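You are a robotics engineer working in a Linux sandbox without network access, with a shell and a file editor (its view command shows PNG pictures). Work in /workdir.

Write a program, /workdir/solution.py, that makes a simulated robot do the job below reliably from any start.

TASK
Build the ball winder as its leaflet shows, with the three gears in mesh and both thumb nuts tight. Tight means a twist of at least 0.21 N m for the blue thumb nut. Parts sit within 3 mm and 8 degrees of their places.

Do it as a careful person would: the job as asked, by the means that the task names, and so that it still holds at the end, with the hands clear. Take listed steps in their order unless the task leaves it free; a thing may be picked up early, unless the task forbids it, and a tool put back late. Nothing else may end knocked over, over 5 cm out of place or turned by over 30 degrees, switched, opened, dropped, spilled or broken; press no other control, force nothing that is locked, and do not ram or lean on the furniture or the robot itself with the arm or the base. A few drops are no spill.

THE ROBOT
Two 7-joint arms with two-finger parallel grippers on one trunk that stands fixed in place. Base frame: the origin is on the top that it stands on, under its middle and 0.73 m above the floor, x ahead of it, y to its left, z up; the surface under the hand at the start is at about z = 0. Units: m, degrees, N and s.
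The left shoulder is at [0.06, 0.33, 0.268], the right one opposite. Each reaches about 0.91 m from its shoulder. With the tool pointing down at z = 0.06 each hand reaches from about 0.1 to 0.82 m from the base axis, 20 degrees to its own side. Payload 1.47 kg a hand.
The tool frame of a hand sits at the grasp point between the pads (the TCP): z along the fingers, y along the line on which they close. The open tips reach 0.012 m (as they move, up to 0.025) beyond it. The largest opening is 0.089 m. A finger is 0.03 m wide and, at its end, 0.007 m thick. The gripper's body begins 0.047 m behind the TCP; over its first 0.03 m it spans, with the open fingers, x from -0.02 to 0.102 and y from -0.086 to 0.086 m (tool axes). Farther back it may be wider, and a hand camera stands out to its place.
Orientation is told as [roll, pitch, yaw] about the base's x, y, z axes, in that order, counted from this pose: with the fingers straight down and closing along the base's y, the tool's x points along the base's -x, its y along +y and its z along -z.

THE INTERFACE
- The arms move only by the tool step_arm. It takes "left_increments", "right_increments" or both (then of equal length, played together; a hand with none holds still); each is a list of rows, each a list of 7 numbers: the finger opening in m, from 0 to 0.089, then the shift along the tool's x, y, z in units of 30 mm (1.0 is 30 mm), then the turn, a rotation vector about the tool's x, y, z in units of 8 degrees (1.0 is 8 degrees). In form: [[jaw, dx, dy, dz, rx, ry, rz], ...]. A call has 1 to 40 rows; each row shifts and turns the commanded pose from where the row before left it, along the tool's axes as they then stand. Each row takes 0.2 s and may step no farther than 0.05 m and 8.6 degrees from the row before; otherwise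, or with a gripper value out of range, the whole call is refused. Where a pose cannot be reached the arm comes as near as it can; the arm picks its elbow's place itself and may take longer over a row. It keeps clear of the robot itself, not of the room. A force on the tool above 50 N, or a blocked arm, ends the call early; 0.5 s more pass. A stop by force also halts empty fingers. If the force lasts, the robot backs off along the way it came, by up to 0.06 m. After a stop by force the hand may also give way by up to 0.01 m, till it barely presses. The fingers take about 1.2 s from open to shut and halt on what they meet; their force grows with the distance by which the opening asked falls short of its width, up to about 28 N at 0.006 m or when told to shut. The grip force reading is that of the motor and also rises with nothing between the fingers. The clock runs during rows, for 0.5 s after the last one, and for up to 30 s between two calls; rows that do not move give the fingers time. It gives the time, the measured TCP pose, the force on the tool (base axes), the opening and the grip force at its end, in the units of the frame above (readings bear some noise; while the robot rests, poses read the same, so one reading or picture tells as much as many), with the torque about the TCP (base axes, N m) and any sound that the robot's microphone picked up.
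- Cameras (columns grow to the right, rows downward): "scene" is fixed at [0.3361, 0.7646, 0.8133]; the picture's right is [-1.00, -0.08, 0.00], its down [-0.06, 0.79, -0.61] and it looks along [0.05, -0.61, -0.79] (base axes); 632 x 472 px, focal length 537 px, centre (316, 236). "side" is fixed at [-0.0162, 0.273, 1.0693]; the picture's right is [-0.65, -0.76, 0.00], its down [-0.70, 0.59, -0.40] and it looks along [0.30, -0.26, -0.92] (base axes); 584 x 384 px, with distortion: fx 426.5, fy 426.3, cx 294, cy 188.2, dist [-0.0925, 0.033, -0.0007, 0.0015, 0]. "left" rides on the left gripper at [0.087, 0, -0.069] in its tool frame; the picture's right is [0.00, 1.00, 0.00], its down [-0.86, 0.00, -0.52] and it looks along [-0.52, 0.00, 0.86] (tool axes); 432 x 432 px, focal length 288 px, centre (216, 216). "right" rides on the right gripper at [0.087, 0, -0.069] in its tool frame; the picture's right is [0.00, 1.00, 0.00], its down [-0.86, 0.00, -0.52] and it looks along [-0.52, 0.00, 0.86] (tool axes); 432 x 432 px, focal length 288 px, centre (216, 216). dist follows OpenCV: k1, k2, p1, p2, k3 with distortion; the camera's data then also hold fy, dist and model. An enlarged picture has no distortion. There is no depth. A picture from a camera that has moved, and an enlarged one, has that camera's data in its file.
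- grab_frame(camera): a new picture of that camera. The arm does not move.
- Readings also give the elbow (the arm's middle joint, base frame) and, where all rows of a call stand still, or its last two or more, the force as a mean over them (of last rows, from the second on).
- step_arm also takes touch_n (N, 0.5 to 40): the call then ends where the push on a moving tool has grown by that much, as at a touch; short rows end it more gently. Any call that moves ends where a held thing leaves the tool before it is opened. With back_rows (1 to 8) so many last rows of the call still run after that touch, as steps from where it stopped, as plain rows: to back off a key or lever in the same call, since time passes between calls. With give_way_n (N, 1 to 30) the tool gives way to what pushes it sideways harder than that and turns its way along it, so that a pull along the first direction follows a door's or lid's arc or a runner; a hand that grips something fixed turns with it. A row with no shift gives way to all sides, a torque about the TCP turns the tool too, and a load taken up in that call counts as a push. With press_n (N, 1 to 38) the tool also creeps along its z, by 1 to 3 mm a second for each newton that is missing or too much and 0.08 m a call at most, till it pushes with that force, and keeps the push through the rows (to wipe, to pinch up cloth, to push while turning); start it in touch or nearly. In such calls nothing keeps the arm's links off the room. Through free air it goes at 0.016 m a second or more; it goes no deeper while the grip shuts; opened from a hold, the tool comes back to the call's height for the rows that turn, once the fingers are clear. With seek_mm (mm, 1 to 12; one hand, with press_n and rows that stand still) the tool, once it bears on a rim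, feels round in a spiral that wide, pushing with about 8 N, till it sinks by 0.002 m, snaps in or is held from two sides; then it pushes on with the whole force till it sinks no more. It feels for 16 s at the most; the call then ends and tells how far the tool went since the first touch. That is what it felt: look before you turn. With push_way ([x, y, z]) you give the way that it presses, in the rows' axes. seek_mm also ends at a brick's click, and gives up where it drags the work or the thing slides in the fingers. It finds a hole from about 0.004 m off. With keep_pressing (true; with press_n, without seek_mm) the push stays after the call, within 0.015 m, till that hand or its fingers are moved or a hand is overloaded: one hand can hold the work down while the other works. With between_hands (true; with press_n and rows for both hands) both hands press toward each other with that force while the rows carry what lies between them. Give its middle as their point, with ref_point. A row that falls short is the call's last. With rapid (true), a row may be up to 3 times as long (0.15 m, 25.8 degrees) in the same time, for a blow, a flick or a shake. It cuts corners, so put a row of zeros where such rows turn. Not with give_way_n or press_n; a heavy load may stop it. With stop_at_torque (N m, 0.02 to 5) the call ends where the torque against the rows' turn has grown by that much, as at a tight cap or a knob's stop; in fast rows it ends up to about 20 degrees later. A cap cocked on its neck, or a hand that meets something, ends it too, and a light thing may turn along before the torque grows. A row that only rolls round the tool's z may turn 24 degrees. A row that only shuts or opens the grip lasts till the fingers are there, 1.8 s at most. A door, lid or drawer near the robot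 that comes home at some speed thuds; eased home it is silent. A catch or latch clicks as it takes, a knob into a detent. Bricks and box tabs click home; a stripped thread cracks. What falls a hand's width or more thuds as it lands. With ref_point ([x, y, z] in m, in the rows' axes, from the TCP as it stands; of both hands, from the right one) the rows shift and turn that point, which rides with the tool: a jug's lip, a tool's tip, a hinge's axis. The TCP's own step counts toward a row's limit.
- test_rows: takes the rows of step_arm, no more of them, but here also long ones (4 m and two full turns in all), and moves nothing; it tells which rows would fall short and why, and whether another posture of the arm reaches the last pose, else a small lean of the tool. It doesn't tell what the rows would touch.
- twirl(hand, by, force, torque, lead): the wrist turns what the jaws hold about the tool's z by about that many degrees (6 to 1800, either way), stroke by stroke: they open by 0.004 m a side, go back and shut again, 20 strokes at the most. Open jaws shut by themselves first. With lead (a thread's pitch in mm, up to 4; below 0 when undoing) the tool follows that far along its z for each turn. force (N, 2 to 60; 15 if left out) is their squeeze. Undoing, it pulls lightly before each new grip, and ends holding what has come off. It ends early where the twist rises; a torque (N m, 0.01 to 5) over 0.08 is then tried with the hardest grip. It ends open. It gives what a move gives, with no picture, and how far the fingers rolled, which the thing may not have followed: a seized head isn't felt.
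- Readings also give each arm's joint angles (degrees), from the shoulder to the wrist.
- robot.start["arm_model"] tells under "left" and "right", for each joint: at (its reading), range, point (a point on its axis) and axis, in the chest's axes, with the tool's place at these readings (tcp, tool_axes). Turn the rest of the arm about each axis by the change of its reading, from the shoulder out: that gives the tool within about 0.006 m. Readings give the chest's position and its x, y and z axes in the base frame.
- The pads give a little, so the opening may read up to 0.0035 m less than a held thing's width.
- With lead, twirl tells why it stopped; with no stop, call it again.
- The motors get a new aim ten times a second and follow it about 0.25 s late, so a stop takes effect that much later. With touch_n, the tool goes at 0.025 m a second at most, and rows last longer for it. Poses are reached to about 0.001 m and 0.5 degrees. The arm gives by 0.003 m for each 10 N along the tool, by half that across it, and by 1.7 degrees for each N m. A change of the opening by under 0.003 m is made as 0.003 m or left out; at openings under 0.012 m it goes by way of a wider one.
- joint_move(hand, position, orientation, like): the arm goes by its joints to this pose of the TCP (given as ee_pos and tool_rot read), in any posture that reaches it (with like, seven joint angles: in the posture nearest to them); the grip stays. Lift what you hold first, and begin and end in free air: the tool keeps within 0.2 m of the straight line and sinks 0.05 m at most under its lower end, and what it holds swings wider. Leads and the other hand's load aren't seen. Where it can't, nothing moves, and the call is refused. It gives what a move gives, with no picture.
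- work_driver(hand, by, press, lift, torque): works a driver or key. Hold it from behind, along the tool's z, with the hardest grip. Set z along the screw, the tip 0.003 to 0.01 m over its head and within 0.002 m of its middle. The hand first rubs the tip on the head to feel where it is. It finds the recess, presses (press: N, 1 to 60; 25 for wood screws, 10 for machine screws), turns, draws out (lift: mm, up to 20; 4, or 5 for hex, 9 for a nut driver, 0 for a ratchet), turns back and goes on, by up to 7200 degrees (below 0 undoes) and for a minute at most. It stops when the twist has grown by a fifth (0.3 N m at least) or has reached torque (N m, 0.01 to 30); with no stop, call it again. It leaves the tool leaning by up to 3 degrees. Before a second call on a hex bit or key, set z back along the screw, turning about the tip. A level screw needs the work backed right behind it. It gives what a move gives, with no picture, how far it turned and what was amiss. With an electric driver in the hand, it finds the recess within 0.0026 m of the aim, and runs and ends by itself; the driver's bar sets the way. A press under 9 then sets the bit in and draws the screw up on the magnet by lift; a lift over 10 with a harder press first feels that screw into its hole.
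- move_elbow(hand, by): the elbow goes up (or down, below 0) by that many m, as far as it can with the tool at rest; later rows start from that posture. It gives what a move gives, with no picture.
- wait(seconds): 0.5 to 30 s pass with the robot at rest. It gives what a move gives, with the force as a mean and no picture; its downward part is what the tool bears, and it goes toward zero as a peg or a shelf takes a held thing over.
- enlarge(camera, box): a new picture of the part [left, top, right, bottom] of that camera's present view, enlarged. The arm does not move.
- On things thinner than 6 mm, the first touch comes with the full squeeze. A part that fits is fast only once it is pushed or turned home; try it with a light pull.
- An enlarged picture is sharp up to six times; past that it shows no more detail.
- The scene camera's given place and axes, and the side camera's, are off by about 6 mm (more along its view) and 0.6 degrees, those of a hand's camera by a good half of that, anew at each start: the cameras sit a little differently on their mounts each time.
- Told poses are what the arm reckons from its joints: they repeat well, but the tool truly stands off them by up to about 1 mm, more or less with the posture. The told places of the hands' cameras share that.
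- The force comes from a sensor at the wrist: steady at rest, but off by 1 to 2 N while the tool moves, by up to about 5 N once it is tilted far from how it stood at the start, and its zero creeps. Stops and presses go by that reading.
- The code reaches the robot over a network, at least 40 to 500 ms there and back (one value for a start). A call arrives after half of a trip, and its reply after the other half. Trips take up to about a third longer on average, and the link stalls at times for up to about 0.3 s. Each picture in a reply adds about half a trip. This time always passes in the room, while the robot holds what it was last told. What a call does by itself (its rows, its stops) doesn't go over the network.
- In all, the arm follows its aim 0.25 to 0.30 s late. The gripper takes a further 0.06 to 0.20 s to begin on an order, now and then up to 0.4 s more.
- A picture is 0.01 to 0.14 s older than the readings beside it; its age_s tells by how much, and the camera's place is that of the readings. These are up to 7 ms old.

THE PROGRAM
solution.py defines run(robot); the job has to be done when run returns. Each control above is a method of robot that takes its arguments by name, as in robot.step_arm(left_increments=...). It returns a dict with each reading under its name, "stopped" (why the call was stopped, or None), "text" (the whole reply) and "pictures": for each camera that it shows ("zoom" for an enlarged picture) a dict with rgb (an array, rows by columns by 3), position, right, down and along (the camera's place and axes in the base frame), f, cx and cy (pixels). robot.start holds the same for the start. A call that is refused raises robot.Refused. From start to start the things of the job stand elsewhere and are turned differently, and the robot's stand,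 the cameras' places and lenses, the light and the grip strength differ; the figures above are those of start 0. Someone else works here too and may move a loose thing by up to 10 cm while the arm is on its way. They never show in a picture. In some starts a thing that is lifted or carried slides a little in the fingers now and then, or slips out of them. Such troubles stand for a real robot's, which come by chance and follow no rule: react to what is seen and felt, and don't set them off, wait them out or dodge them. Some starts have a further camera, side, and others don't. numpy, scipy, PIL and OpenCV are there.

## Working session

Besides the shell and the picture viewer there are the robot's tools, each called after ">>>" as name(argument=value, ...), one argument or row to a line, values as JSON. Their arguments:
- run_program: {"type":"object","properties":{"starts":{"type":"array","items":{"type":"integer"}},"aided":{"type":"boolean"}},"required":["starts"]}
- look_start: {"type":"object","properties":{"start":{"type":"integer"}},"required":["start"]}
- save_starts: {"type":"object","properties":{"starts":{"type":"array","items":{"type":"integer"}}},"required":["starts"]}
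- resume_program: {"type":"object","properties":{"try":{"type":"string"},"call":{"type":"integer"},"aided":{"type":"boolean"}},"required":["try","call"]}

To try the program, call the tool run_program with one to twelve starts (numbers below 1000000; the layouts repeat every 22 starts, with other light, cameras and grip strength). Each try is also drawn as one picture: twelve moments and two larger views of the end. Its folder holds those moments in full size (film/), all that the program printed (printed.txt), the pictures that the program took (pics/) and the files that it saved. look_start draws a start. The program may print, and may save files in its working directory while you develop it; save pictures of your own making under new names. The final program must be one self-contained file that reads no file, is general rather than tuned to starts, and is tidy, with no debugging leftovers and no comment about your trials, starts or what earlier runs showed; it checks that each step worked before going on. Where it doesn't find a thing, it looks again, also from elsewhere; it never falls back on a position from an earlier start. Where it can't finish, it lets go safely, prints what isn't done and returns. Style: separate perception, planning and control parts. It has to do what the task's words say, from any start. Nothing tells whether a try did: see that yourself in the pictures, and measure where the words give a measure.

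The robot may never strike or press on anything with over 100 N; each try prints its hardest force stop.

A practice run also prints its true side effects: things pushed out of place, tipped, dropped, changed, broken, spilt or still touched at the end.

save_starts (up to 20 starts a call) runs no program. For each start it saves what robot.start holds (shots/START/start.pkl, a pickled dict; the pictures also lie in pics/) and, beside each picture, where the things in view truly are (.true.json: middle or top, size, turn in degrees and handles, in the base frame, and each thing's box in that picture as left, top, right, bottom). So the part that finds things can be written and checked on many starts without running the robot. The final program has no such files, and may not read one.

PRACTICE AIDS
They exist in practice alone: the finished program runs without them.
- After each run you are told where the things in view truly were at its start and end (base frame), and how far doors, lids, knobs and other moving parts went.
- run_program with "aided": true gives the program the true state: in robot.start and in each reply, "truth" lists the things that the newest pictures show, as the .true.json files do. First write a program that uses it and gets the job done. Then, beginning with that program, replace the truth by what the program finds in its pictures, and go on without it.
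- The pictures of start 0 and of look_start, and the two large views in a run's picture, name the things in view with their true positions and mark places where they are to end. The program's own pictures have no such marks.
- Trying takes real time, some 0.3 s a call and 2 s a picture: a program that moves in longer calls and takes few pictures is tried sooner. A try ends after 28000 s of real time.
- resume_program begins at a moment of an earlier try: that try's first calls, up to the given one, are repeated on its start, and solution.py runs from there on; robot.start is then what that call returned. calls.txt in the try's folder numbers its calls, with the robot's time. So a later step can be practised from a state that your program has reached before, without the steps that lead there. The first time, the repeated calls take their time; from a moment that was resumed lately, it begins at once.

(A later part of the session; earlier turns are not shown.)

```bash
cd /workdir; ls runs | tail; cat dev/src/00_head.py dev/src/01_dbg.py dev/src/10_shapes.py dev/src/12_kit.py
```

```text
020_start7
020_start8
021_start0
021_start14
021_start17
021_start6
022_start0
022_start14
022_start17
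022_start6
"""Build the ball winder from its kit with the two-arm robot.

The file is laid out in five parts:

  KIT         the shapes of the parts and where they sit on the base
  PERCEPTION  finding and measuring things in the hand cameras' pictures
  PLANNING    arm kinematics, clearances, choice of grips and viewpoints
  CONTROL     moving the hands, gripping, setting in, screwing
  JOB         the leaflet's steps, each one checked before the next

Lengths are in metres and angles in degrees.  A pose is a 4 x 4 matrix in the
robot's base frame unless its name says otherwise.
"""
import functools
import itertools
from dataclasses import dataclass, field

import cv2
import numpy as np
from scipy.spatial import ConvexHull
from scipy.spatial.transform import Rotation

MM = 0.001
EX, EY, EZ = np.eye(3)
HANDS = ("left", "right")


def unit(v):
    v = np.asarray(v, float)
    return v / np.maximum(np.linalg.norm(v, axis=-1, keepdims=True), 1e-12)


def rotation(rotvec):
    """Rotation matrix of a rotation vector in radians."""
    return cv2.Rodrigues(np.asarray(rotvec, float))[0]


def rotvec(matrix):
    return Rotation.from_matrix(matrix).as_rotvec()


def turn(axis, degrees):
    return rotation(unit(axis) * np.radians(degrees))


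def swing(a, b):
    """The shortest rotation that takes direction a to direction b."""
    axis = np.cross(unit(a), unit(b))
    if np.linalg.norm(axis) < 1e-9:
        axis = np.cross(a, EX if abs(unit(a)[0]) < 0.9 else EY)
    return turn(axis, angle_between(a, b))


def angle_between(a, b):
    return float(np.degrees(np.arccos(np.clip(unit(a) @ unit(b), -1, 1))))


def heading(v):
    return float(np.degrees(np.arctan2(v[1], v[0])))


def wrap(degrees, period=360.0):
    return (degrees + period / 2) % period - period / 2


def make_pose(position=(0, 0, 0), matrix=np.eye(3)):
    pose = np.eye(4)
    pose[:3, :3], pose[:3, 3] = matrix, position
    return pose


def inverse(pose):
    return make_pose(-pose[:3, :3].T @ pose[:3, 3], pose[:3, :3].T)


def apply(pose, points):
    return np.asarray(points, float) @ pose[:3, :3].T + pose[:3, 3]


def shifted(pose, shift):
    return make_pose(pose[:3, 3] + shift, pose[:3, :3])


def turned(pose, matrix, pivot):
    return make_pose(pivot + matrix @ (pose[:3, 3] - pivot), matrix @ pose[:3, :3])


def spun(pose, degrees):
    """The pose turned about its own z axis."""
    return pose @ make_pose(matrix=turn(EZ, degrees))


def distance(a, b):
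    return float(np.linalg.norm(np.asarray(a) - np.asarray(b)))


LOG = []
CALLS = [0]
VERBOSE = [0]
SHOTS = []


def fmt(pose):
    z = pose[:3, 2]
    return '(%.2f %.2f %.2f) tilt %.2f@%.0f yaw %.1f' % (*(pose[:3, 3] * 1000), angle_between(z, EZ), heading(z), heading(pose[:3, 0]))


def mm(v):
    return '[' + ' '.join('%.2f' % (x * 1000) for x in np.ravel(v)) + ']'


def note(*words):
    with open('notes.txt', 'a') as f:
        print('#%d' % CALLS[0], *words, file=f)


def trace(control, arguments, reply):
    CALLS[0] += 1
    import pickle
    with open('replies.pkl', 'ab') as f:
        pickle.dump((control, arguments, dict(reply, text=reply['text'][-600:], pictures={k: dict(p, rgb=cv2.imencode('.png', p['rgb'])[1]) for k, p in reply.get('pictures', {}).items()})), f)
    if control in ('grab_frame', 'enlarge') or 'left_ee_pos' not in reply:
        return
    h = arguments.get('hand') or ('left' if 'left_increments' in arguments else 'right' if 'right_increments' in arguments else VERBOSE[0] or 'left')
    VERBOSE[0] = h
    with open('trace.txt', 'a') as f:
        opts = {k: v for k, v in arguments.items() if 'increments' not in k and k not in ('like', 'position', 'orientation', 'hand')}
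        print('#%d' % CALLS[0], '%.1f' % reply['t'], control, h, len(arguments.get(h + '_increments', [])), opts, mm(reply[h + '_ee_pos']), reply[h + '_tool_rot'], 'F', reply[h + '_contact_force'],
              'M', reply[h + '_moment'], 'jaw', reply[h + '_opening'], reply[h + '_grip_force'], reply['stopped'], reply.get('sound') or '', file=f)
        if control == 'twirl' or 'seek_mm' in arguments or 'press_n' in arguments or 'heard' in reply['text'] or 'sound' in reply['text']:
            print('   TEXT', ' | '.join(l for l in reply['text'].split('\n') if not l.startswith(('left_', 'right_', 'chest', 't:'))), file=f)


def show(view, items, label, screens=()):
    im = cv2.resize(view.rgb[..., ::-1], None, fx=1.5, fy=1.5, interpolation=cv2.INTER_CUBIC).copy()
    for shape, pose in items:
        e = expected_edges(view, shape, pose, screens_before(view, shape, pose, screens))
        for p, o in zip(e.pixels, e.outline):
            cv2.circle(im, tuple((((p + 0.5) * 1.5 - 0.5) * 16).round().astype(int).tolist()), 12, (255, 0, 255) if o else (255, 80, 0), -1, cv2.LINE_AA, 4)
    cv2.putText(im, '#%d %s' % (CALLS[0], label), (3, 18), 0, 0.6, (0, 255, 255), 1)
    cv2.imwrite('o%04d_%s.jpg' % (CALLS[0], label.split()[0]), im)


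def keep_optics(rig):
    import pickle
    pickle.dump({n: (h.optics.mount_error, h.optics.gains, h.optics.base) for n, h in rig.hands.items()}, open('optics.pkl', 'wb'))


# =============================================================================
# KIT
# =============================================================================

def ring(radius, z, count=48):
    a = np.arange(count) * 2 * np.pi / count
    return np.stack([radius * np.cos(a), radius * np.sin(a), np.full(count, z)], 1)


def lathe(*profile, count=48):
    """Corners of a convex turned solid; the profile is (z, radius) pairs in mm."""
    return np.vstack([ring(r, z, count) for z, r in profile]) * MM


def prism(outline, bottom, top):
    """Corners of an upright convex prism; sizes in mm."""
    return np.array([(x, y, z) for x, y in outline for z in (bottom, top)], float) * MM


def box(xs, ys, zs):
    return prism(list(itertools.product(xs, ys)), *zs)


def circle(radius, z):
    return ring(radius, z) * MM


def mouth(radius):
    """The rim of a bore in a part's underside."""
    return circle(radius, 0)[::-1]


def rectangle(half_x, half_y, z):
    return np.array([(half_x, half_y, z), (-half_x, half_y, z),
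                     (-half_x, -half_y, z), (half_x, -half_y, z)]) * MM


class Shape:
    """A union of convex solids, with the rims of its holes drawn on them.

    Each rim is a closed polygon that runs anticlockwise seen from outside.
    """

    def __init__(self, solids, rims=(), spacing=1.5 * MM):
        self.solids = [np.asarray(s, float) for s in solids]
        hulls = [ConvexHull(s) for s in self.solids]
        planes = [h.equations[np.unique(h.equations.round(5) + 0.0, axis=0, return_index=True)[1]]
                  for h in hulls]
        self.planes = np.vstack(planes)
        self.first_plane = np.cumsum([0] + [len(p) for p in planes[:-1]])
        self.corners = np.vstack(self.solids)
        self.low, self.high = self.corners.min(0), self.corners.max(0)
        self.middle = (self.low + self.high) / 2
        self.reach = np.linalg.norm(self.corners - self.middle, axis=1).max()
        edges = [self._hull_edges(h) for h in hulls] + [self._rim_edges(r) for r in rims]
        self._sample_edges(*(np.concatenate(e) for e in zip(*edges)), spacing)

    @staticmethod
    def _hull_edges(hull):
        face, corner = np.nonzero(hull.neighbors > np.arange(len(hull.neighbors))[:, None])
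        left, right = hull.equations[face, :3], hull.equations[hull.neighbors[face, corner], :3]
        start = hull.points[hull.simplices[face, (corner + 1) % 3]]
        end = hull.points[hull.simplices[face, (corner + 2) % 3]]
        bent = (left * right).sum(1) < 0.9999
        return start[bent], end[bent], left[bent], right[bent]

    @staticmethod
    def _rim_edges(rim):
        normal = np.tile(unit(np.cross(rim[1] - rim[0], rim[2] - rim[1])), (len(rim), 1))
        return rim, np.roll(rim, -1, axis=0), normal, normal

    def _sample_edges(self, start, end, left, right, spacing):
        length = np.linalg.norm(end - start, axis=1)
        count = np.ceil(length / spacing + 0.0137).astype(int)
        edge = np.repeat(np.arange(len(count)), count)
        along = (np.concatenate([np.arange(n) for n in count]) + 0.5) / count[edge]
        points = start[edge] + along[:, None] * (end - start)[edge]
        left, right = left[edge], right[edge]
        bend = (left * right).sum(1)
        is_rim = bend > 0.99999
        buried = np.zeros(len(points), bool)
        for out, into in ((left, right), (right, left)):
            slide = unit(out - into * bend[:, None])
            buried |= self.depth(points + 0.1 * MM * slide - 0.002 * MM * into) > 0
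            buried |= self.depth(points - 0.1 * MM * slide + 0.002 * MM * into) > 0
        keep = is_rim | ~buried
        self.points, self.left, self.right = points[keep], left[keep], right[keep]
        self.tangents = unit(end - start)[edge][keep]
        self.lengths = (length / count)[edge][keep]
        self.sharp = (is_rim | (bend < np.cos(np.radians(25))))[keep]

    def depth(self, points):
        """How far inside the shape each point lies; below zero outside."""
        heights = points @ self.planes[:, :3].T + self.planes[:, 3]
        return -np.maximum.reduceat(heights, self.first_plane, axis=1).min(1)

    def may_hide(self, eye, centre, radius):
        """A quick test of whether the shape can stand between the eye and a ball."""
        shares = np.linspace(0, 1, 40)
        sight = eye + shares[:, None] * (centre - eye)
        return bool((self.depth(sight) > -radius * shares - distance(eye, centre) / 78).any())

    def crossings(self, eye, points, margin):
        """Whether the shape lies before, and whether behind, each point seen from the eye."""
        normals = self.planes[:, :3].T.astype(np.float32)
        room = -(eye @ normals + self.planes[:, 3] - margin).astype(np.float32)
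        rate = (points - eye).astype(np.float32) @ normals
        at = room / np.where(np.abs(rate) < 1e-12, 1e-12, rate)
        enter = np.maximum.reduceat(np.where(rate < 0, at, 0), self.first_plane, axis=1)
        leave = np.minimum.reduceat(np.where(rate < 0, 9, at), self.first_plane, axis=1)
        hit = enter < leave
        return (hit & (enter < 1)).any(1), (hit & (leave > 1)).any(1)

    def visible_edges(self, eye):
        """The edge samples seen from the eye, and for each whether it is on the outline."""
        sight = eye - self.points
        left, right = (self.left * sight).sum(1) > 0, (self.right * sight).sum(1) > 0
        index = np.flatnonzero((left != right) | (left & right & self.sharp))
        before, behind = self.crossings(eye, self.points[index], -0.04 * MM)
        outline = (left != right)[index] & ~behind
        return index[~before], outline[~before]


@dataclass
class Block:
    """A box, or a cylinder about its z axis, that the robot has to keep clear of."""
    pose: np.ndarray
    half: tuple
    round: bool = False
    padding: float = 0.0

    def at(self, pose, padding=0.0):
        return Block(pose @ self.pose, self.half, self.round, self.padding + padding)


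def slab(xs, ys, zs):
    """A box between these limits in mm."""
    limits = np.array([xs, ys, zs]) * MM
    return Block(make_pose(limits.mean(1)), tuple(np.ptp(limits, axis=1) / 2))


def drum(radius, bottom, top, x=0.0, y=0.0):
    """An upright cylinder; sizes in mm."""
    centre = np.array([x, y, (bottom + top) / 2]) * MM
    return Block(make_pose(centre), (radius * MM, radius * MM, (top - bottom) / 2 * MM), True)


def moved(corners, x=0.0, y=0.0, z=0.0):
    return corners + np.array([x, y, z]) * MM


def toothed_disc(teeth):
    """A gear's body: module 4, 12 mm thick, with a tooth on its x axis."""
    pitch = 2.0 * teeth
    flank = [(pitch - 6.5, 2.9), (pitch - 4.45, 2.91), (pitch - 0.4, 2.58), (pitch + 3.3, 0.95)]
    tooth = prism(flank + [(x, -y) for x, y in flank], 0.4, 12)
    return ([lathe((0.4, pitch - 4.45), (12, pitch - 4.45))]
            + [tooth @ turn(EZ, 360 * k / teeth).T for k in range(teeth)])


def annulus(*profile, count=32):
    """A ring with a convex section of (z, radius) pairs in mm, as a chain of convex pieces."""
    section = np.array([(radius, 0, z) for z, radius in profile]) * MM
    return [np.vstack([section @ turn(EZ, 360 * (k + end) / count).T for end in (0, 1)]) for k in range(count)]


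def wire_eye(z, radius, wire):
    """An upright ring of round wire."""
    section = [(wire * np.sin(a), radius + wire * np.cos(a)) for a in np.arange(16) * np.pi / 8]
    return [moved(piece @ turn(EX, 90).T, z=z) for piece in annulus(*section, count=12)]


@dataclass(frozen=True)
class Hold:
    """A stretch of a part's z axis where the fingers may close on it; sizes in mm."""
    bottom: float
    top: float
    width: float
    azimuths: tuple = tuple(range(0, 360, 15))   # of the tool's x axis; the pads close across it
    cost: float = 0.0


@dataclass(eq=False)
class Kind:
    """A sort of part.  Its z axis points up its bore or tenon, from the end that goes on first."""
    name: str
    count: int
    colour: str
    shape: Shape
    blocks: list
    holds: list
    rests: tuple            # tilts of its z axis at which it can come to rest, likeliest first
    period: float = 0.0     # it looks the same after this turn about z; 0 if it is round
    teeth: int = 0
    marker: Shape = None    # the piece of a gear that tells one tooth from the next
    body: Shape = None      # what has the part's colour, if it also has steel pieces
    perches: tuple = (0.0,)     # heights in mm above the ground at which it may be kept

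    stands: bool = True     # whether it can safely be stood on the mat

    def __post_init__(self):
        self.body = self.body or self.shape

    @property
    def lies(self):
        """The tilt at which it lies on its side, if it does."""
        return next((tilt for tilt in self.rests if 80 < tilt < 110 and not self.teeth), None)


SLANT = 25.0
PIN_ON_HEAD = make_pose([0, 0, 56 * MM], turn(EY, SLANT))
PIN_ON_CRANK = make_pose([-41 * MM, 0, 12 * MM])
SQUARE = (0, 90, 180, 270)

BUSH = Kind("brass bush", 3, "brass",
            Shape([lathe((0, 12.4), (0.6, 13), (3.4, 13), (4, 12.4)),
                   lathe((4, 7), (29.4, 7), (30, 6.4))], [circle(4.2, 30), mouth(4.9)]),
            [drum(13, 0, 4), drum(7, 4, 30)], [Hold(5, 29.4, 14)], (0, 24, 102, 180))
CRANK_PIN = moved(lathe((12, 3), (50.8, 3), (52, 1.8)), -41)
CRANK_GEAR = Kind("crank gear", 1, "red",
                  Shape(toothed_disc(28) + [lathe((12, 16), (24.8, 16)), CRANK_PIN], [circle(7.3, 24.8)]),
                  [drum(59.4, 0, 12), drum(16, 12, 25), drum(3, 12, 52, x=-41)],
                  [Hold(12, 24.8, 32)], (0, 8, 160), 360, 28, Shape([CRANK_PIN]))
IDLER = Kind("idler gear", 1, "white",
             Shape(toothed_disc(14) + [lathe((12, 14), (24.8, 14))], [circle(7.3, 24.8)]),
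             [drum(31.4, 0, 12), drum(14, 12, 25)], [Hold(12, 24.8, 28)],
             (0, 15, 180, 90), 360 / 14, 14)
SQUARE_HUB = np.vstack([box((-12, 12), (-12, 12), (12, 26.2)), rectangle(10.5, 10.5, 27.7)])
SPOOL_GEAR = Kind("spool gear", 1, "black",
                  Shape(toothed_disc(12) + [SQUARE_HUB], [circle(7.25, 27.7)]),
                  [drum(27.4, 0, 12), slab((-12, 12), (-12, 12), (12, 28))],
                  [Hold(12, 26.2, 24, SQUARE)], (0, 17, 180, 90), 90, 12, Shape([SQUARE_HUB]))
WASHER = Kind("washer", 2, "steel",
              Shape(annulus((0, 12.4), (0.6, 13), (2.4, 13), (3, 12.4), (3, 5.05), (2.25, 4.3), (0.75, 4.3), (0, 5.05))),
              [drum(13, 0, 3)], [Hold(-3, 3, 26)], (0, 20), perches=(8.0, 0.0))
NUT = Kind("thumb nut", 2, "blue",
           Shape([lathe((0, 8), (5.8, 8)), lathe((5.8, 14.5), (19.3, 14.5), (20.6, 12.5), (21.5, 9))],
                 [mouth(4.6)]),
           [drum(8, 0, 6), drum(15, 6, 21.5)], [Hold(3, 19.3, 29)], (0, 20, 42, 90, 180))
CRANK_GRIP = Kind("crank grip", 1, "brown",
                  Shape([lathe((0, 7.9), (12.5, 7.9)), lathe((12.5, 11), (50, 11), (55, 7))], [mouth(4)]),
                  [drum(8, 0, 12.5), drum(11, 12.5, 55)], [Hold(12.5, 50, 22)], (0, 90))
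HEAD_BLOCK = np.vstack([rectangle(18.9, 18.9, 0.3),
                        apply(PIN_ON_HEAD, rectangle(18.9 / np.cos(np.radians(SLANT)), 18.9, 0))])
HEAD = Kind("spool head", 1, "wood",
            Shape([HEAD_BLOCK, apply(PIN_ON_HEAD, lathe((-1, 4), (56.2, 4), (57.7, 2.5)))]),
            [slab((-19, 19), (-19, 19), (0, 50)), slab((-21, 21), (-19, 19), (-14, 0)).at(PIN_ON_HEAD),
             drum(4, 0, 58).at(PIN_ON_HEAD)],
            [Hold(0, 56, 38, (0, 180)), Hold(0, 47, 38, (90, 270))], (0, 15, 90), 360,
            body=Shape([HEAD_BLOCK]))
DISC = Kind("spool disc", 1, "red",
            Shape([lathe((0, 40), (4.2, 40), count=64), lathe((4.2, 11), (19.6, 11))], [circle(4.25, 19.6)]),
            [drum(40, 0, 4.5), drum(11, 4.5, 20)], [Hold(4.5, 19.6, 22)], (0, 11, 152, 180))
SPOOL = Kind("winding spool", 1, "cream",
             Shape([lathe((0, 16.05), (40.5, 16.05), (71.8, 14.6), (77, 11))], [mouth(5)]),
             [drum(16, 0, 77)], [Hold(0, 44, 32)], (0, 90, 180))
GUIDE_FOOT = box((-7.7, 7.7), (-5.5, 5.5), (15, 44.3))
GUIDE = Kind("yarn guide", 1, "black",
             Shape([box((-6, 6), (-4, 4), (0, 15)), GUIDE_FOOT, lathe((44.3, 2), (120, 2), count=24)]
                   + wire_eye(128, 8, 1.3)),
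             [slab((-14, 14), (-12, 12), (0, 15)), slab((-8, 8), (-6, 6), (15, 45)),
              drum(2, 45, 120), slab((-10, 10), (-2, 2), (118, 138))],
             [Hold(15, 44, 16, (90, 270)), Hold(15, 44, 11, (0, 180), 0.5)], (0, 92), 180, 
             body=Shape([GUIDE_FOOT]), perches=(2.0, 0.0), stands=False)
POST_BODY = [lathe((15, 8), (18.3, 8), (22.9, 5.7)), lathe((22.9, 5.7), (35, 5.7)),
             lathe((35, 5.7), (39, 8), (49, 8), (51, 6))]
POST = Kind("tension post", 2, "green", Shape([lathe((0, 3.2), (0.8, 4), (15, 4))] + POST_BODY),
            [drum(4, 0, 15), drum(8, 15, 51)], [Hold(36, 49, 16)], (0, 90, 180),
            body=Shape(POST_BODY), stands=False)
STAND = Kind("wooden stand", 2, "wood",
             Shape([box((-11.7, 11.7), (-11.7, 11.7), (0, 16.8))], [circle(4.6, 16.8)]),
             [slab((-12, 12), (-12, 12), (0, 17))], [], (0,), 90)
KINDS = (CRANK_GEAR, DISC, IDLER, SPOOL_GEAR, WASHER, NUT, BUSH, HEAD, SPOOL, CRANK_GRIP, POST, STAND, GUIDE)

# The base's frame: the middle of the board's top, y along the board toward the crank.
CRANK_AXLE, IDLER_AXLE, SPOOL_AXLE = (10.05, 71.85, 46.4), (10.05, -12.9, 46.4), (10.05, -65.7, 29.2)
AXLES = (CRANK_AXLE, IDLER_AXLE, SPOOL_AXLE)    # x, y and height in mm
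POST_HOLES, GUIDE_HOLE = ((-52, -40), (-52, -82)), (-46, -126)
CLEATS = ([((70.5 * side, 78.4 * side), (-87.2, 87.2), (-20, -12.8)) for side in (1, -1)]
          + [((-42.1, 42.1), (145.5 * side, 153.4 * side), (-20, -12.8)) for side in (1, -1)])
BASE_SHAPE = Shape(
    [box((-69.9, 69.9), (-144.9, 144.9), (-19.5, 0))] + [box(*cleat) for cleat in CLEATS]
    + [moved(lathe((0, 3.95), (top - 1, 3.95), (top, 2.95)), x, y) for x, y, top in AXLES],
    [moved(circle(4.4, 0), *hole) for hole in POST_HOLES] + [moved(rectangle(4.4, 6.4, 0), *GUIDE_HOLE)],
    spacing=3 * MM)
BASE_BLOCKS = ([slab((-70, 70), (-145, 145), (-20, 0))] + [slab(*cleat) for cleat in CLEATS]
               + [drum(4, 0, top, x, y) for x, y, top in AXLES])
TABLE_LEVEL, MAT_LEVEL, BOARD_LEVEL = 0.0, 9.3 * MM, 29.2 * MM

# How widely each material's tint scatters, and its colours from shade to full light.
MATERIALS = {
    "mat": (0.018, (54, 80, 74), (85, 127, 120), (110, 162, 154)),
    "table": (0.016, (110, 90, 60), (209, 184, 139), (248, 232, 182), (255, 255, 212)),
    "board": (0.016, (177, 152, 106), (236, 217, 161), (255, 255, 205)),
    "wood": (0.035, (78, 58, 30), (135, 101, 56), (215, 168, 104)),
    "cream": (0.022, (81, 78, 60), (200, 188, 154), (250, 244, 206), (255, 255, 252)),
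    "white": (0.022, (70, 71, 60), (180, 176, 158), (246, 246, 230), (255, 255, 255)),
    "steel": (0.025, (120, 116, 108), (190, 190, 184), (255, 255, 255)),
    "black": (0.04, (15, 16, 14), (46, 46, 42), (84, 83, 78)),
    "brown": (0.04, (36, 27, 18), (70, 51, 34), (132, 96, 71)),
    "red": (0.035, (90, 48, 24), (158, 94, 59), (207, 135, 95)),
    "brass": (0.07, (58, 42, 3), (123, 90, 21), (240, 215, 120)),
    "green": (0.055, (30, 56, 37), (59, 95, 63), (108, 155, 112)),
    "blue": (0.04, (24, 42, 53), (62, 97, 129), (103, 136, 168)),
}
GLOSSY = ("brass", "green", "blue", "black")
BACKDROPS = (("mat",), ("table",), ("mat", "table", "board"))

# What stands round the base, in the base's frame.
LEAFLET_SHAPE = Shape([np.array([(x, y, z) for y in (-211, 211)
                                 for x, z in ((220, -20), (373, 245), (420, -20))]) * MM], spacing=50 * MM)
GROUND_BLOCKS = [slab((-160, 425), (-430, 430), (-60, -19.9)), slab((-1000, 1000), (-1000, 1000), (-200, -29.2))]
ROOM_BLOCKS = [slab((425, 1000), (-1000, 1000), (-200, 2000)),
               slab((-1000, 1000), (-1500, -610), (-200, 2000)),
               Block(make_pose([0.383, 0, 0.0625], turn(EY, 30)), (0.1, 0.212, 0.156))]
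MAT_AREA = ((-0.16, 0.425), (-0.43, 0.43))
BOARD_AREA = ((-0.07, 0.07), (-0.145, 0.145))
BENCH_AREA = ((-0.33, 0.42), (-0.6, 0.66))


def beyond(area, base, points):
    """How far each point lies outside a rectangle of the base's frame; below zero inside."""
    local = apply(inverse(base), points)[..., :2]
    return np.max(np.abs(local - np.mean(area, 1)) - np.ptp(area, 1) / 2, -1)


def ground_level(base, points):
    return np.select([beyond(BOARD_AREA, base, points) < 0, beyond(MAT_AREA, base, points) < 0],
                     [BOARD_LEVEL, MAT_LEVEL], TABLE_LEVEL)
```

```bash
cd /workdir; cat dev/src/70_hand.py dev/src/72_look.py
```

```text
# =============================================================================
# CONTROL
# =============================================================================

OPEN, SHUT = 0.089, 0.0
ROW_SECONDS = 0.2
FIXTURES = [(Shape([lathe((0, 66), (14, 66), count=16), lathe((0, 52), (270, 52), count=16)], spacing=0.05),
             make_pose([0.06, side * 0.33, 0])) for side in (1, -1)]
FIXTURES.append((Shape([box(*CENTRE_POLE)], spacing=0.2), np.eye(4)))


class Trouble(Exception):
    """A step did not go as planned."""


class Impasse(Exception):
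    """The job cannot go on."""


class Refusal(Trouble):
    """The robot would not carry out a call."""


class Dropped(Trouble):
    """A part left the fingers."""


@dataclass
class Load:
    """A part between the fingers, with its pose in the tool's frame."""
    part: Part
    in_hand: np.ndarray
    width: float

    def visit(self, space, seat):
        return seat.site(space, self.part.kind).visit(inverse(centred(self.in_hand)), self.width)


class Rig:
    """The robot with its latest readings, and the bench that it works at."""

    def __init__(self, robot):
        self.robot, self.readings = robot, dict(robot.start)
        self.bench = Bench()
        trace('start', {}, robot.start); CALLS[0] = 0  #DBG
        self.hands = {name: Hand(self, name) for name in HANDS}

    def call(self, control, **arguments):
        try:
            reply = getattr(self.robot, control)(**arguments)
        except self.robot.Refused as refusal:
            trace('refused', arguments, dict(text=str(refusal))); CALLS[0] -= 1; note('REFUSED', control, refusal)  #DBG
            raise Refusal(f"{control} refused: {refusal}") from refusal
        if "left_ee_pos" in reply:
            self.readings = reply
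        trace(control, arguments, reply)  #DBG
        return reply


class Hand:
    """One arm with its gripper and camera."""

    def __init__(self, rig, name):
        self.rig, self.name, self.bench = rig, name, rig.bench
        start = rig.robot.start
        self.arm = Arm(start["arm_model"][name], np.array(start["chest position"]))
        self.side = np.sign(self.arm.shoulder[1])
        self.optics = Optics()
        self.jaw, self.load = OPEN, None
        self.barred = []                            # tool poses at which something went wrong
        self.aim, self.steady = self.tool, True     # the commanded pose, and whether the arm has come to rest

    def reading(self, key):
        return np.array(self.rig.readings[f"{self.name}_{key}"], float)

    @property
    def other(self):
        return next(hand for hand in self.rig.hands.values() if hand is not self)

    @property
    def tool(self):
        matrix = Rotation.from_euler("xyz", self.reading("tool_rot"), degrees=True).as_matrix()
        return make_pose(self.reading("ee_pos"), matrix @ TOOL_DOWN)

    @property
    def joints(self):
        return self.reading("joint angles")

    @property
    def opening(self):
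        return float(self.reading("opening"))

    @property
    def force(self):
        return self.reading("contact_force")

    @property
    def held(self):
        """The pose of the part between the fingers."""
        return self.tool @ self.load.in_hand

    @property
    def cloud(self):
        load = self.load
        return loaded_cloud(load.part.kind, load.in_hand, load.width) if load else jaw_cloud(self.opening)

    def parking(self):
        """The posture in which this arm waits, out of the other's way."""
        tool = make_pose([0.3, 0.38 * self.side, 0.38], tool_down(0, 10))
        return self.airspace().postures(tool)[0][0]

    def space(self, *without):
        """Where this hand may work once the other arm is parked."""
        return Space(self.arm, self.bench.blocks(*without), self.other.arm, self.other.parking, self.barred)

    def airspace(self):
        """Where this hand may travel: above all that could stand on the bench."""
        level = SAFE_LEVEL - (25 if self.bench.parts else 8) * MM
        blanket = slab((-1000, 1000), (-1000, 1000), (-200, level / MM))
        return Space(self.arm, self.bench.blocks() + [blanket], self.other.arm, self.other.joints)

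    # ---- moves

    def move(self, control, aim, **arguments):
        """Call a control that moves this hand toward an aim.  Returns why it was stopped, if it was."""
        stopped = self.rig.call(control, **arguments)["stopped"]
        self.steady = False
        self.aim = self.tool if stopped or aim is None else aim
        if self.load and self.jaw == SHUT and self.opening < self.load.width - 6 * MM:
            part, self.load = self.load.part, None
            self.bench.lose(part, apply(self.tool, [0, 0, 0.02]))
            raise Dropped(f"the {part.kind.name} slipped from the fingers")
        return stopped

    def step(self, poses, **options):
        """One row of step_arm to each of the poses."""
        rows = []
        for before, after in zip([self.aim, *poses], poses):
            change = inverse(before) @ after
            rows.append([float(v) for v in (self.jaw, *change[:3, 3] / 0.03, *np.degrees(rotvec(change[:3, :3])) / 8)])
        return self.move("step_arm", poses[-1], **{f"{self.name}_increments": rows}, **options)

    def line_to(self, goal, speed, turn_speed=30.0):
        """A pose for each row of a straight move, at these speeds per second."""
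        shift, spin = (goal - self.aim)[:3, 3], rotvec(goal[:3, :3] @ self.aim[:3, :3].T)
        seconds = max(np.linalg.norm(shift) / speed, np.degrees(np.linalg.norm(spin)) / turn_speed)
        count = int(np.clip(np.ceil(seconds / ROW_SECONDS), 1, 40))
        return [make_pose(self.aim[:3, 3] + share * shift, rotation(share * spin) @ self.aim[:3, :3])
                for share in np.arange(1, count + 1) / count]

    def miss(self, goal):
        """How far the tool is from a pose, counting a turn by what it does 3 cm away."""
        change = inverse(self.tool) @ goal
        return float(np.linalg.norm(change[:3, 3]) + 0.03 * np.linalg.norm(rotvec(change[:3, :3])))

    def glide(self, goal, speed=0.1, within=1.8 * MM):
        """Go straight to a pose through free air."""
        for _ in range(2):
            stopped = self.step(self.line_to(goal, speed))
            if stopped:
                raise Trouble(f"the {self.name} hand was stopped: {stopped}")
            if self.miss(goal) > within:
                self.come_to_rest()
            if self.miss(goal) <= within:
                return
            note('MISS', mm((self.tool - goal)[:3, 3]))  #DBG
            self.aim = self.tool
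        if self.miss(goal) > within + 2 * MM:
            raise Trouble(f"the {self.name} hand falls short of its goal")

    def feel(self, direction, steps, touch):
        """Go along a direction, a row for each step, till the push grows by touch newtons."""
        start, direction = self.aim, unit(direction)
        stopped = self.step([shifted(start, way * direction) for way in np.cumsum(steps)], touch_n=touch)
        if stopped and "row's line" in stopped:
            self.aim = shifted(start, direction * ((self.tool - start)[:3, 3] @ direction))
        return stopped

    def press(self, direction, force, **options):
        """Push along a direction with so many newtons, and ease off again."""
        way = (self.aim[:3, :3].T @ direction).tolist()
        self.step([self.aim] * 5, press_n=force, push_way=way, **options)
        note('   pressed', fmt(self.tool), self.force, self.rig.readings['stopped'])  #DBG
        self.hop(self.joints, self.tool)
        note('   eased', fmt(self.tool), self.force, self.rig.readings['stopped'])  #DBG

    def set_jaw(self, opening):
        self.jaw = min(opening, OPEN)
        self.step([self.aim])

    def hop(self, joints, tool=None):
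        tool = self.arm.tools(joints)[0] if tool is None else tool
        angles = Rotation.from_matrix(tool[:3, :3] @ TOOL_DOWN).as_euler("xyz", degrees=True)
        return self.move("joint_move", tool, hand=self.name, position=tool[:3, 3].tolist(),
                         orientation=angles.tolist(), like=joints.tolist())

    def sweep(self, goal, most=60.0):
        """Go to a posture along a straight line of the joints, in hops of so many degrees at most."""
        start = self.joints
        count = int(np.abs(goal - start).max() / most) + 1
        for share in np.arange(1, count + 1) / count:
            try:
                stopped = self.hop(start + share * (goal - start))
            except Refusal:
                if most < 20:
                    raise
                return self.sweep(goal, most / 2)
            if stopped:
                raise Trouble(f"the {self.name} arm was stopped: {stopped}")
            if np.abs(self.joints - start - share * (goal - start)).max() > 10: note('POSTURE', np.round(start + share * (goal - start)), np.round(self.joints))  #DBG

    def rise(self):
        """Go straight up to travelling height."""
        high = aloft(self.space(), self.aim, self.cloud)
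        if self.miss(high) > 5 * MM:
            self.glide(high, within=10 * MM)

    def travel(self, posture):
        if np.abs(posture - self.joints).max() > 1:
            path = self.airspace().route(self.joints, posture, self.cloud)
            if path is None:
                raise Trouble(f"no way for the {self.name} arm")
            for waypoint in path:
                self.sweep(waypoint)

    def park(self):
        if np.abs(self.parking - self.joints).max() > 8:
            self.travel(self.parking)

    # ---- pictures

    def screens(self):
        """The robot's own pieces that may stand before this hand's camera."""
        screens = [(finger_shape(int(self.opening / MM)), self.tool)] + FIXTURES
        for hand, links in ((self, BALL_LINKS < 5), (self.other, BALL_LINKS < 7)):
            screens += [(ball_shape(int(radius / MM)), make_pose(centre))
                        for centre, radius in zip(hand.arm.balls(hand.joints)[0, links], BALL_RADII[links])]
        return screens

    def come_to_rest(self):
        if not self.steady:
            self.rig.call("wait", seconds=0.6)
            self.steady = True

    def picture(self):
        self.come_to_rest()
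        reply = self.rig.call("grab_frame", camera=self.name)
        return View(reply["pictures"][self.name], self.optics, self.screens())

    def close_up(self, points, margin=8 * MM):
        """An enlarged picture that takes in these points and a margin round them."""
        self.come_to_rest()
        local = apply(inverse(self.tool @ CAMERA_IN_TOOL @ self.optics.mount_error), points)
        pixels = 216 + 288 * local[:, :2] / np.maximum(local[:, 2:], 0.01)
        low, high = np.clip(pixels.min(0), 0, 432), np.clip(pixels.max(0), 0, 432)
        side = int(max((high - low).max() + 2 * 288 * margin / max(local[:, 2].mean(), 0.01), 72))
        if side > 380:
            return self.picture()
        left, top = (int(v) for v in np.clip((low + high - side) / 2, 0, 432 - side))
        reply = self.rig.call("enlarge", camera=self.name, box=[left, top, left + side, top + side])
        return View(reply["pictures"]["zoom"], self.optics, self.screens())


BASE_VIEWS = ((0.27, 0, 0), (0.26, -60, 35), (0.26, 60, 35), (0.27, 0, 50))     # reach, yaw, tilt
SURVEY_VIEWS = ([(-0.055, y, 0) for y in (0.09, 0.27, 0.44)]                    # x and y from the base, tilt
                + [(0.155, y, 18) for y in (0.44, 0.27, 0.09)])


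def try_travel(hand, postures):
    """Go to the first of some postures that can be reached.  Returns whether one could."""
    for posture in postures:
        try:
            hand.travel(posture)
            return True
        except Trouble as trouble:
            note('try_travel', trouble)  #DBG
            if hand.load:
                raise
    return False


def look_from(hand, tool):
    space = hand.airspace()
    return (space.obstacles.clearance(hand.cloud, tool) > 2 * MM
            and try_travel(hand, space.postures(tool, hand.joints)[0][:20:8]))


def find_bearings(hand):
    """Find the base, and calibrate the hand's camera on it.  Returns the pictures taken."""
    optics = hand.optics
    for x, y in ((0.36, 0.1), (0.33, -0.05), (0.4, 0.3), (0.45, 0.0)):
        if not look_from(hand, camera_over([x, y * hand.side, 0], 0.45, 0, 0)):
            continue
        views = [hand.picture()]
        optics.base = find_base(views[0])
        if optics.base is None:
            continue
        if hand.bench.base is None:
            hand.bench.base = optics.base
        features = apply(optics.base, np.array([(*POST_HOLES[0], 0), (*GUIDE_HOLE, 0), IDLER_AXLE, SPOOL_AXLE]) * MM)
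        for reach, yaw, tilt in BASE_VIEWS:
            if look_from(hand, camera_over(apply(optics.base, [0.005, -0.01, 0.011]), reach, yaw * hand.side, tilt)):
                views += [hand.picture(), hand.close_up(features, 20 * MM)]
        if len(views) >= 7 and calibrate(optics, views):
            note('calibrated', hand.name, fmt(optics.base), fmt(optics.mount_error)); keep_optics(hand.rig)  #DBG
            return [view.renewed() for view in views if view.f == views[0].f]
    raise Trouble(f"the {hand.name} camera does not find the base")


def survey(hand, shift=(0.0, 0.0)):
    """Pictures of this hand's half of the bench."""
    views = []
    for x, y, tilt in SURVEY_VIEWS:
        target = hand.optics.base[:3, 3] * [1, 1, 0] + [x + shift[0], (y + shift[1]) * hand.side, 0]
        if look_from(hand, camera_over(target, 0.33, 0, tilt)):
            views.append(hand.picture())
    return views


def look_around(hand, target, size, count, views=(), without=(), close=True):
    """Add pictures of a place from new sides."""
    views = list(views)
    for _ in range(count):
        postures = viewpoints(hand.space(*without), hand.joints, hand.cloud, target, size, [v.eye for v in views])
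        if try_travel(hand, postures[:3]):
            views.append(hand.close_up(target[None], size + 8 * MM) if close else hand.picture())
    return views


def stood_flat(hand, kind, pose):
    """The pose made exactly upright on the ground, or None if it is far from that."""
    ground = ground_level(hand.bench.base, pose[:3, 3]) + hand.optics.base[2, 3] - BOARD_LEVEL
    level = min((ground + perch * MM for perch in kind.perches), key=lambda z: abs(z - pose[2, 3]))
    if angle_between(pose[:3, 2], EZ) > 6 or abs(level - pose[2, 3]) > 2.5 * MM:
        return None
    upright = turned(pose, swing(pose[:3, 2], EZ), apply(pose, kind.shape.middle))
    return shifted(upright, (level - upright[2, 3]) * EZ)


def remeasure(hand, part, views):
    """Fit a loose part anew, as the last of the views shows it.  Returns whether it is where it was thought."""
    kind, screens = part.kind, hand.bench.screens(part)
    found, doubt = settle(kind, part.pose, views, screens, spread(3, 1.5, 3, 5)), spread(0.5, 0.5, 0.7, 1)
    uprights = [stood_flat(hand, kind, pose) for pose in (found.pose, part.pose)]
    for upright in [pose for pose in uprights if pose is not None][:1]:
        flat = settle(kind, upright, views, screens, spread(3, 0.4, 0.01, 5))
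        if flat.support > found.support - 0.06:
            found, doubt = flat, spread(1, 0.1, 0.01, 2)
    last = settle(kind, found.pose, views[-1:], screens, doubt, 1)
    sure = found.support > 0.5 and last.support > 0.42 and min(found.score, last.score) > FAIR_SCORE
    note('remeasure', kind.name, len(views), 'score %.2f %.2f support %.2f %.2f' % (found.score, last.score, found.support, last.support), fmt(part.pose), '->', fmt(last.pose), 'OK' if sure else 'UNSURE')  #DBG
    show(views[-1], [(kind.shape, last.pose)], ('loose ' if sure else 'unsure ') + kind.name, screens)  #DBG
    if sure:
        part.pose = last.pose
    return sure


def study(hand, part, views=()):
    """Measure a loose part from several sides.  Returns whether it was seen."""
    kind, screens = part.kind, hand.bench.screens(part)
    views = look_around(hand, part.middle, kind.shape.reach, 3 - len(views), views, [part])
    if len(views) < 2:
        return False
    found = settle(kind, part.pose, views, screens, spread(4, 4, 8, 10))
    for tilts in (kind.rests, range(10, 180, 20)):
        if found.score < 0.6 - 0.15 * (tilts != kind.rests) and max(v.likeness(kind.colour).mean() for v in views) > 0.02:
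            other = locate(kind, part.middle, 12 * MM, views, screens, hand.bench.ground, tilts)
            found = max(found, other, key=lambda sighting: sighting.score)
    note('study', kind.name, len(views), 'score %.2f support %.2f' % (found.score, found.support), fmt(part.pose), '->', fmt(found.pose))  #DBG
    for i, v in enumerate(views): show(v, [(kind.shape, found.pose)], 'study%d %s' % (i, kind.name), screens)  #DBG
    if found.score < FAIR_SCORE or found.support < 0.45:
        return False
    part.pose, part.views = found.pose, views
    return True


def measure_load(hand):
    """Find how the part now sits in the fingers.  Returns whether the picture showed that."""
    load, kind = hand.load, hand.load.part.kind
    view = hand.close_up(apply(hand.held, kind.shape.corners), 10 * MM)
    fit = fit_in_hand(kind, view, load.in_hand, tip_reach(load.width) - 8 * MM, hand.bench.screens())
    note('in hand', kind.name, 'support %.2f' % fit.support, fmt(inverse(load.in_hand) @ inverse(view.tool) @ fit.pose))  #DBG
    show(view, [(kind.shape, fit.pose)], 'held ' + kind.name, hand.bench.screens())  #DBG
    if fit.support > 0.4:
        load.in_hand = inverse(view.tool) @ fit.pose
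    return fit.support > 0.4


def sight_base(hand, place):
    """How the base, with all that is fitted, seems moved at a place, from where the hand now stands."""
    bench, view = hand.bench, hand.picture()
    screens = [(hand.load.part.kind.shape, hand.held)] + [part.piece for part in bench.in_state("loose")]
    fit = Fit(BASE_SHAPE, bench.base, [view], spread(1, 0.7, 0.01, 0.1), screens, frame=make_pose(place),
              riders=[part.piece for part in bench.in_state("fitted")], wobble=0)
    fit.refine(2, 1.5, 1, 0.7, 0.5)
    note('sight', 'support %.2f' % fit.support, mm(fit.values[:3]), 'sd', mm(fit.errors[:3]))  #DBG
    show(view, [(s, fit.motion @ p) for s, p in fit.pieces], 'sight', screens + fit.pieces)  #DBG
    return fit.motion if fit.support > 0.3 else np.eye(4)


def sight_mate(hand, mate, motion):
    """Note how a fitted part has turned on its axle.  Returns how it seems moved, given how the base does."""
    view = hand.close_up(mate.outline)
    screens = hand.bench.screens(mate) + [(hand.load.part.kind.shape, hand.held)]
    fit = Fit(mate.kind.shape, motion @ mate.pose, [view], spread(0.6, 0.4, 0.7, 4), screens,
              frame=motion @ mate.pose, wobble=0)
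    fit.search(spread(0.9, 0, 0, 7)).refine(1, 1, 0.7, 0.5)
    note('mate', mate.kind.name, 'support %.2f seen %.0f' % (fit.support, fit.seen / MM), fmt(inverse(motion @ mate.pose) @ fit.pose))  #DBG
    show(view, [(mate.kind.shape, fit.pose)], 'mate', screens)  #DBG
    if fit.support < 0.45 or fit.seen < 40 * MM:
        return motion
    mate.pose = spun(mate.pose, np.degrees(fit.values[5]))
    return fit.pose @ inverse(mate.pose)


def check_seated(hand, part):
    """Look at a part that has been set in, and note how it is turned.  Returns whether it sits right."""
    kind, screens = part.kind, hand.bench.screens(part)
    views = [hand.close_up(part.outline)]
    for _ in range(3):
        found = settle(kind, part.pose, views, screens, spread(1, 1, 1.5, 5), 1.5)
        off = inverse(part.pose) @ found.pose
        note('seated', kind.name, len(views), 'score %.2f support %.2f' % (found.score, found.support), fmt(off))  #DBG
        show(views[-1], [(kind.shape, found.pose)], 'seated ' + kind.name, screens)  #DBG
        if (found.support > 0.5 and found.score > 0.1 and np.linalg.norm(off[:3, 3]) < 2.5 * MM
                and angle_between(off[:3, 2], EZ) < 4):
            part.pose = spun(part.pose, heading(off[:3, 0]) * bool(kind.period))
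            return True
        if len(views) < 3:
            views = look_around(hand, part.middle, kind.shape.reach, 1, views, [part])
    return False


def find_on_seat(hand, kind, seat):
    """A part that stands on its seat's pin or in its hole, at whatever height, or None."""
    screens = hand.bench.screens()
    views = look_around(hand, apply(seat.poses[0], kind.shape.middle), kind.shape.reach + seat.entry / 2, 2)
    guesses = [shifted(seat.poses[0], height * seat.axis) for height in np.arange(0, seat.entry + 3 * MM, 3 * MM)]
    found = max((settle(kind, guess, views, screens, spread(1.5, 1.5, 4, 8), 2) for guess in guesses),
                key=lambda sighting: sighting.score)
    note('on seat', kind.name, 'score %.2f support %.2f' % (found.score, found.support), fmt(inverse(seat.poses[0]) @ found.pose))  #DBG
    return Part(kind, found.pose, views=views) if found.score > FAIR_SCORE and found.support > 0.55 else None
```

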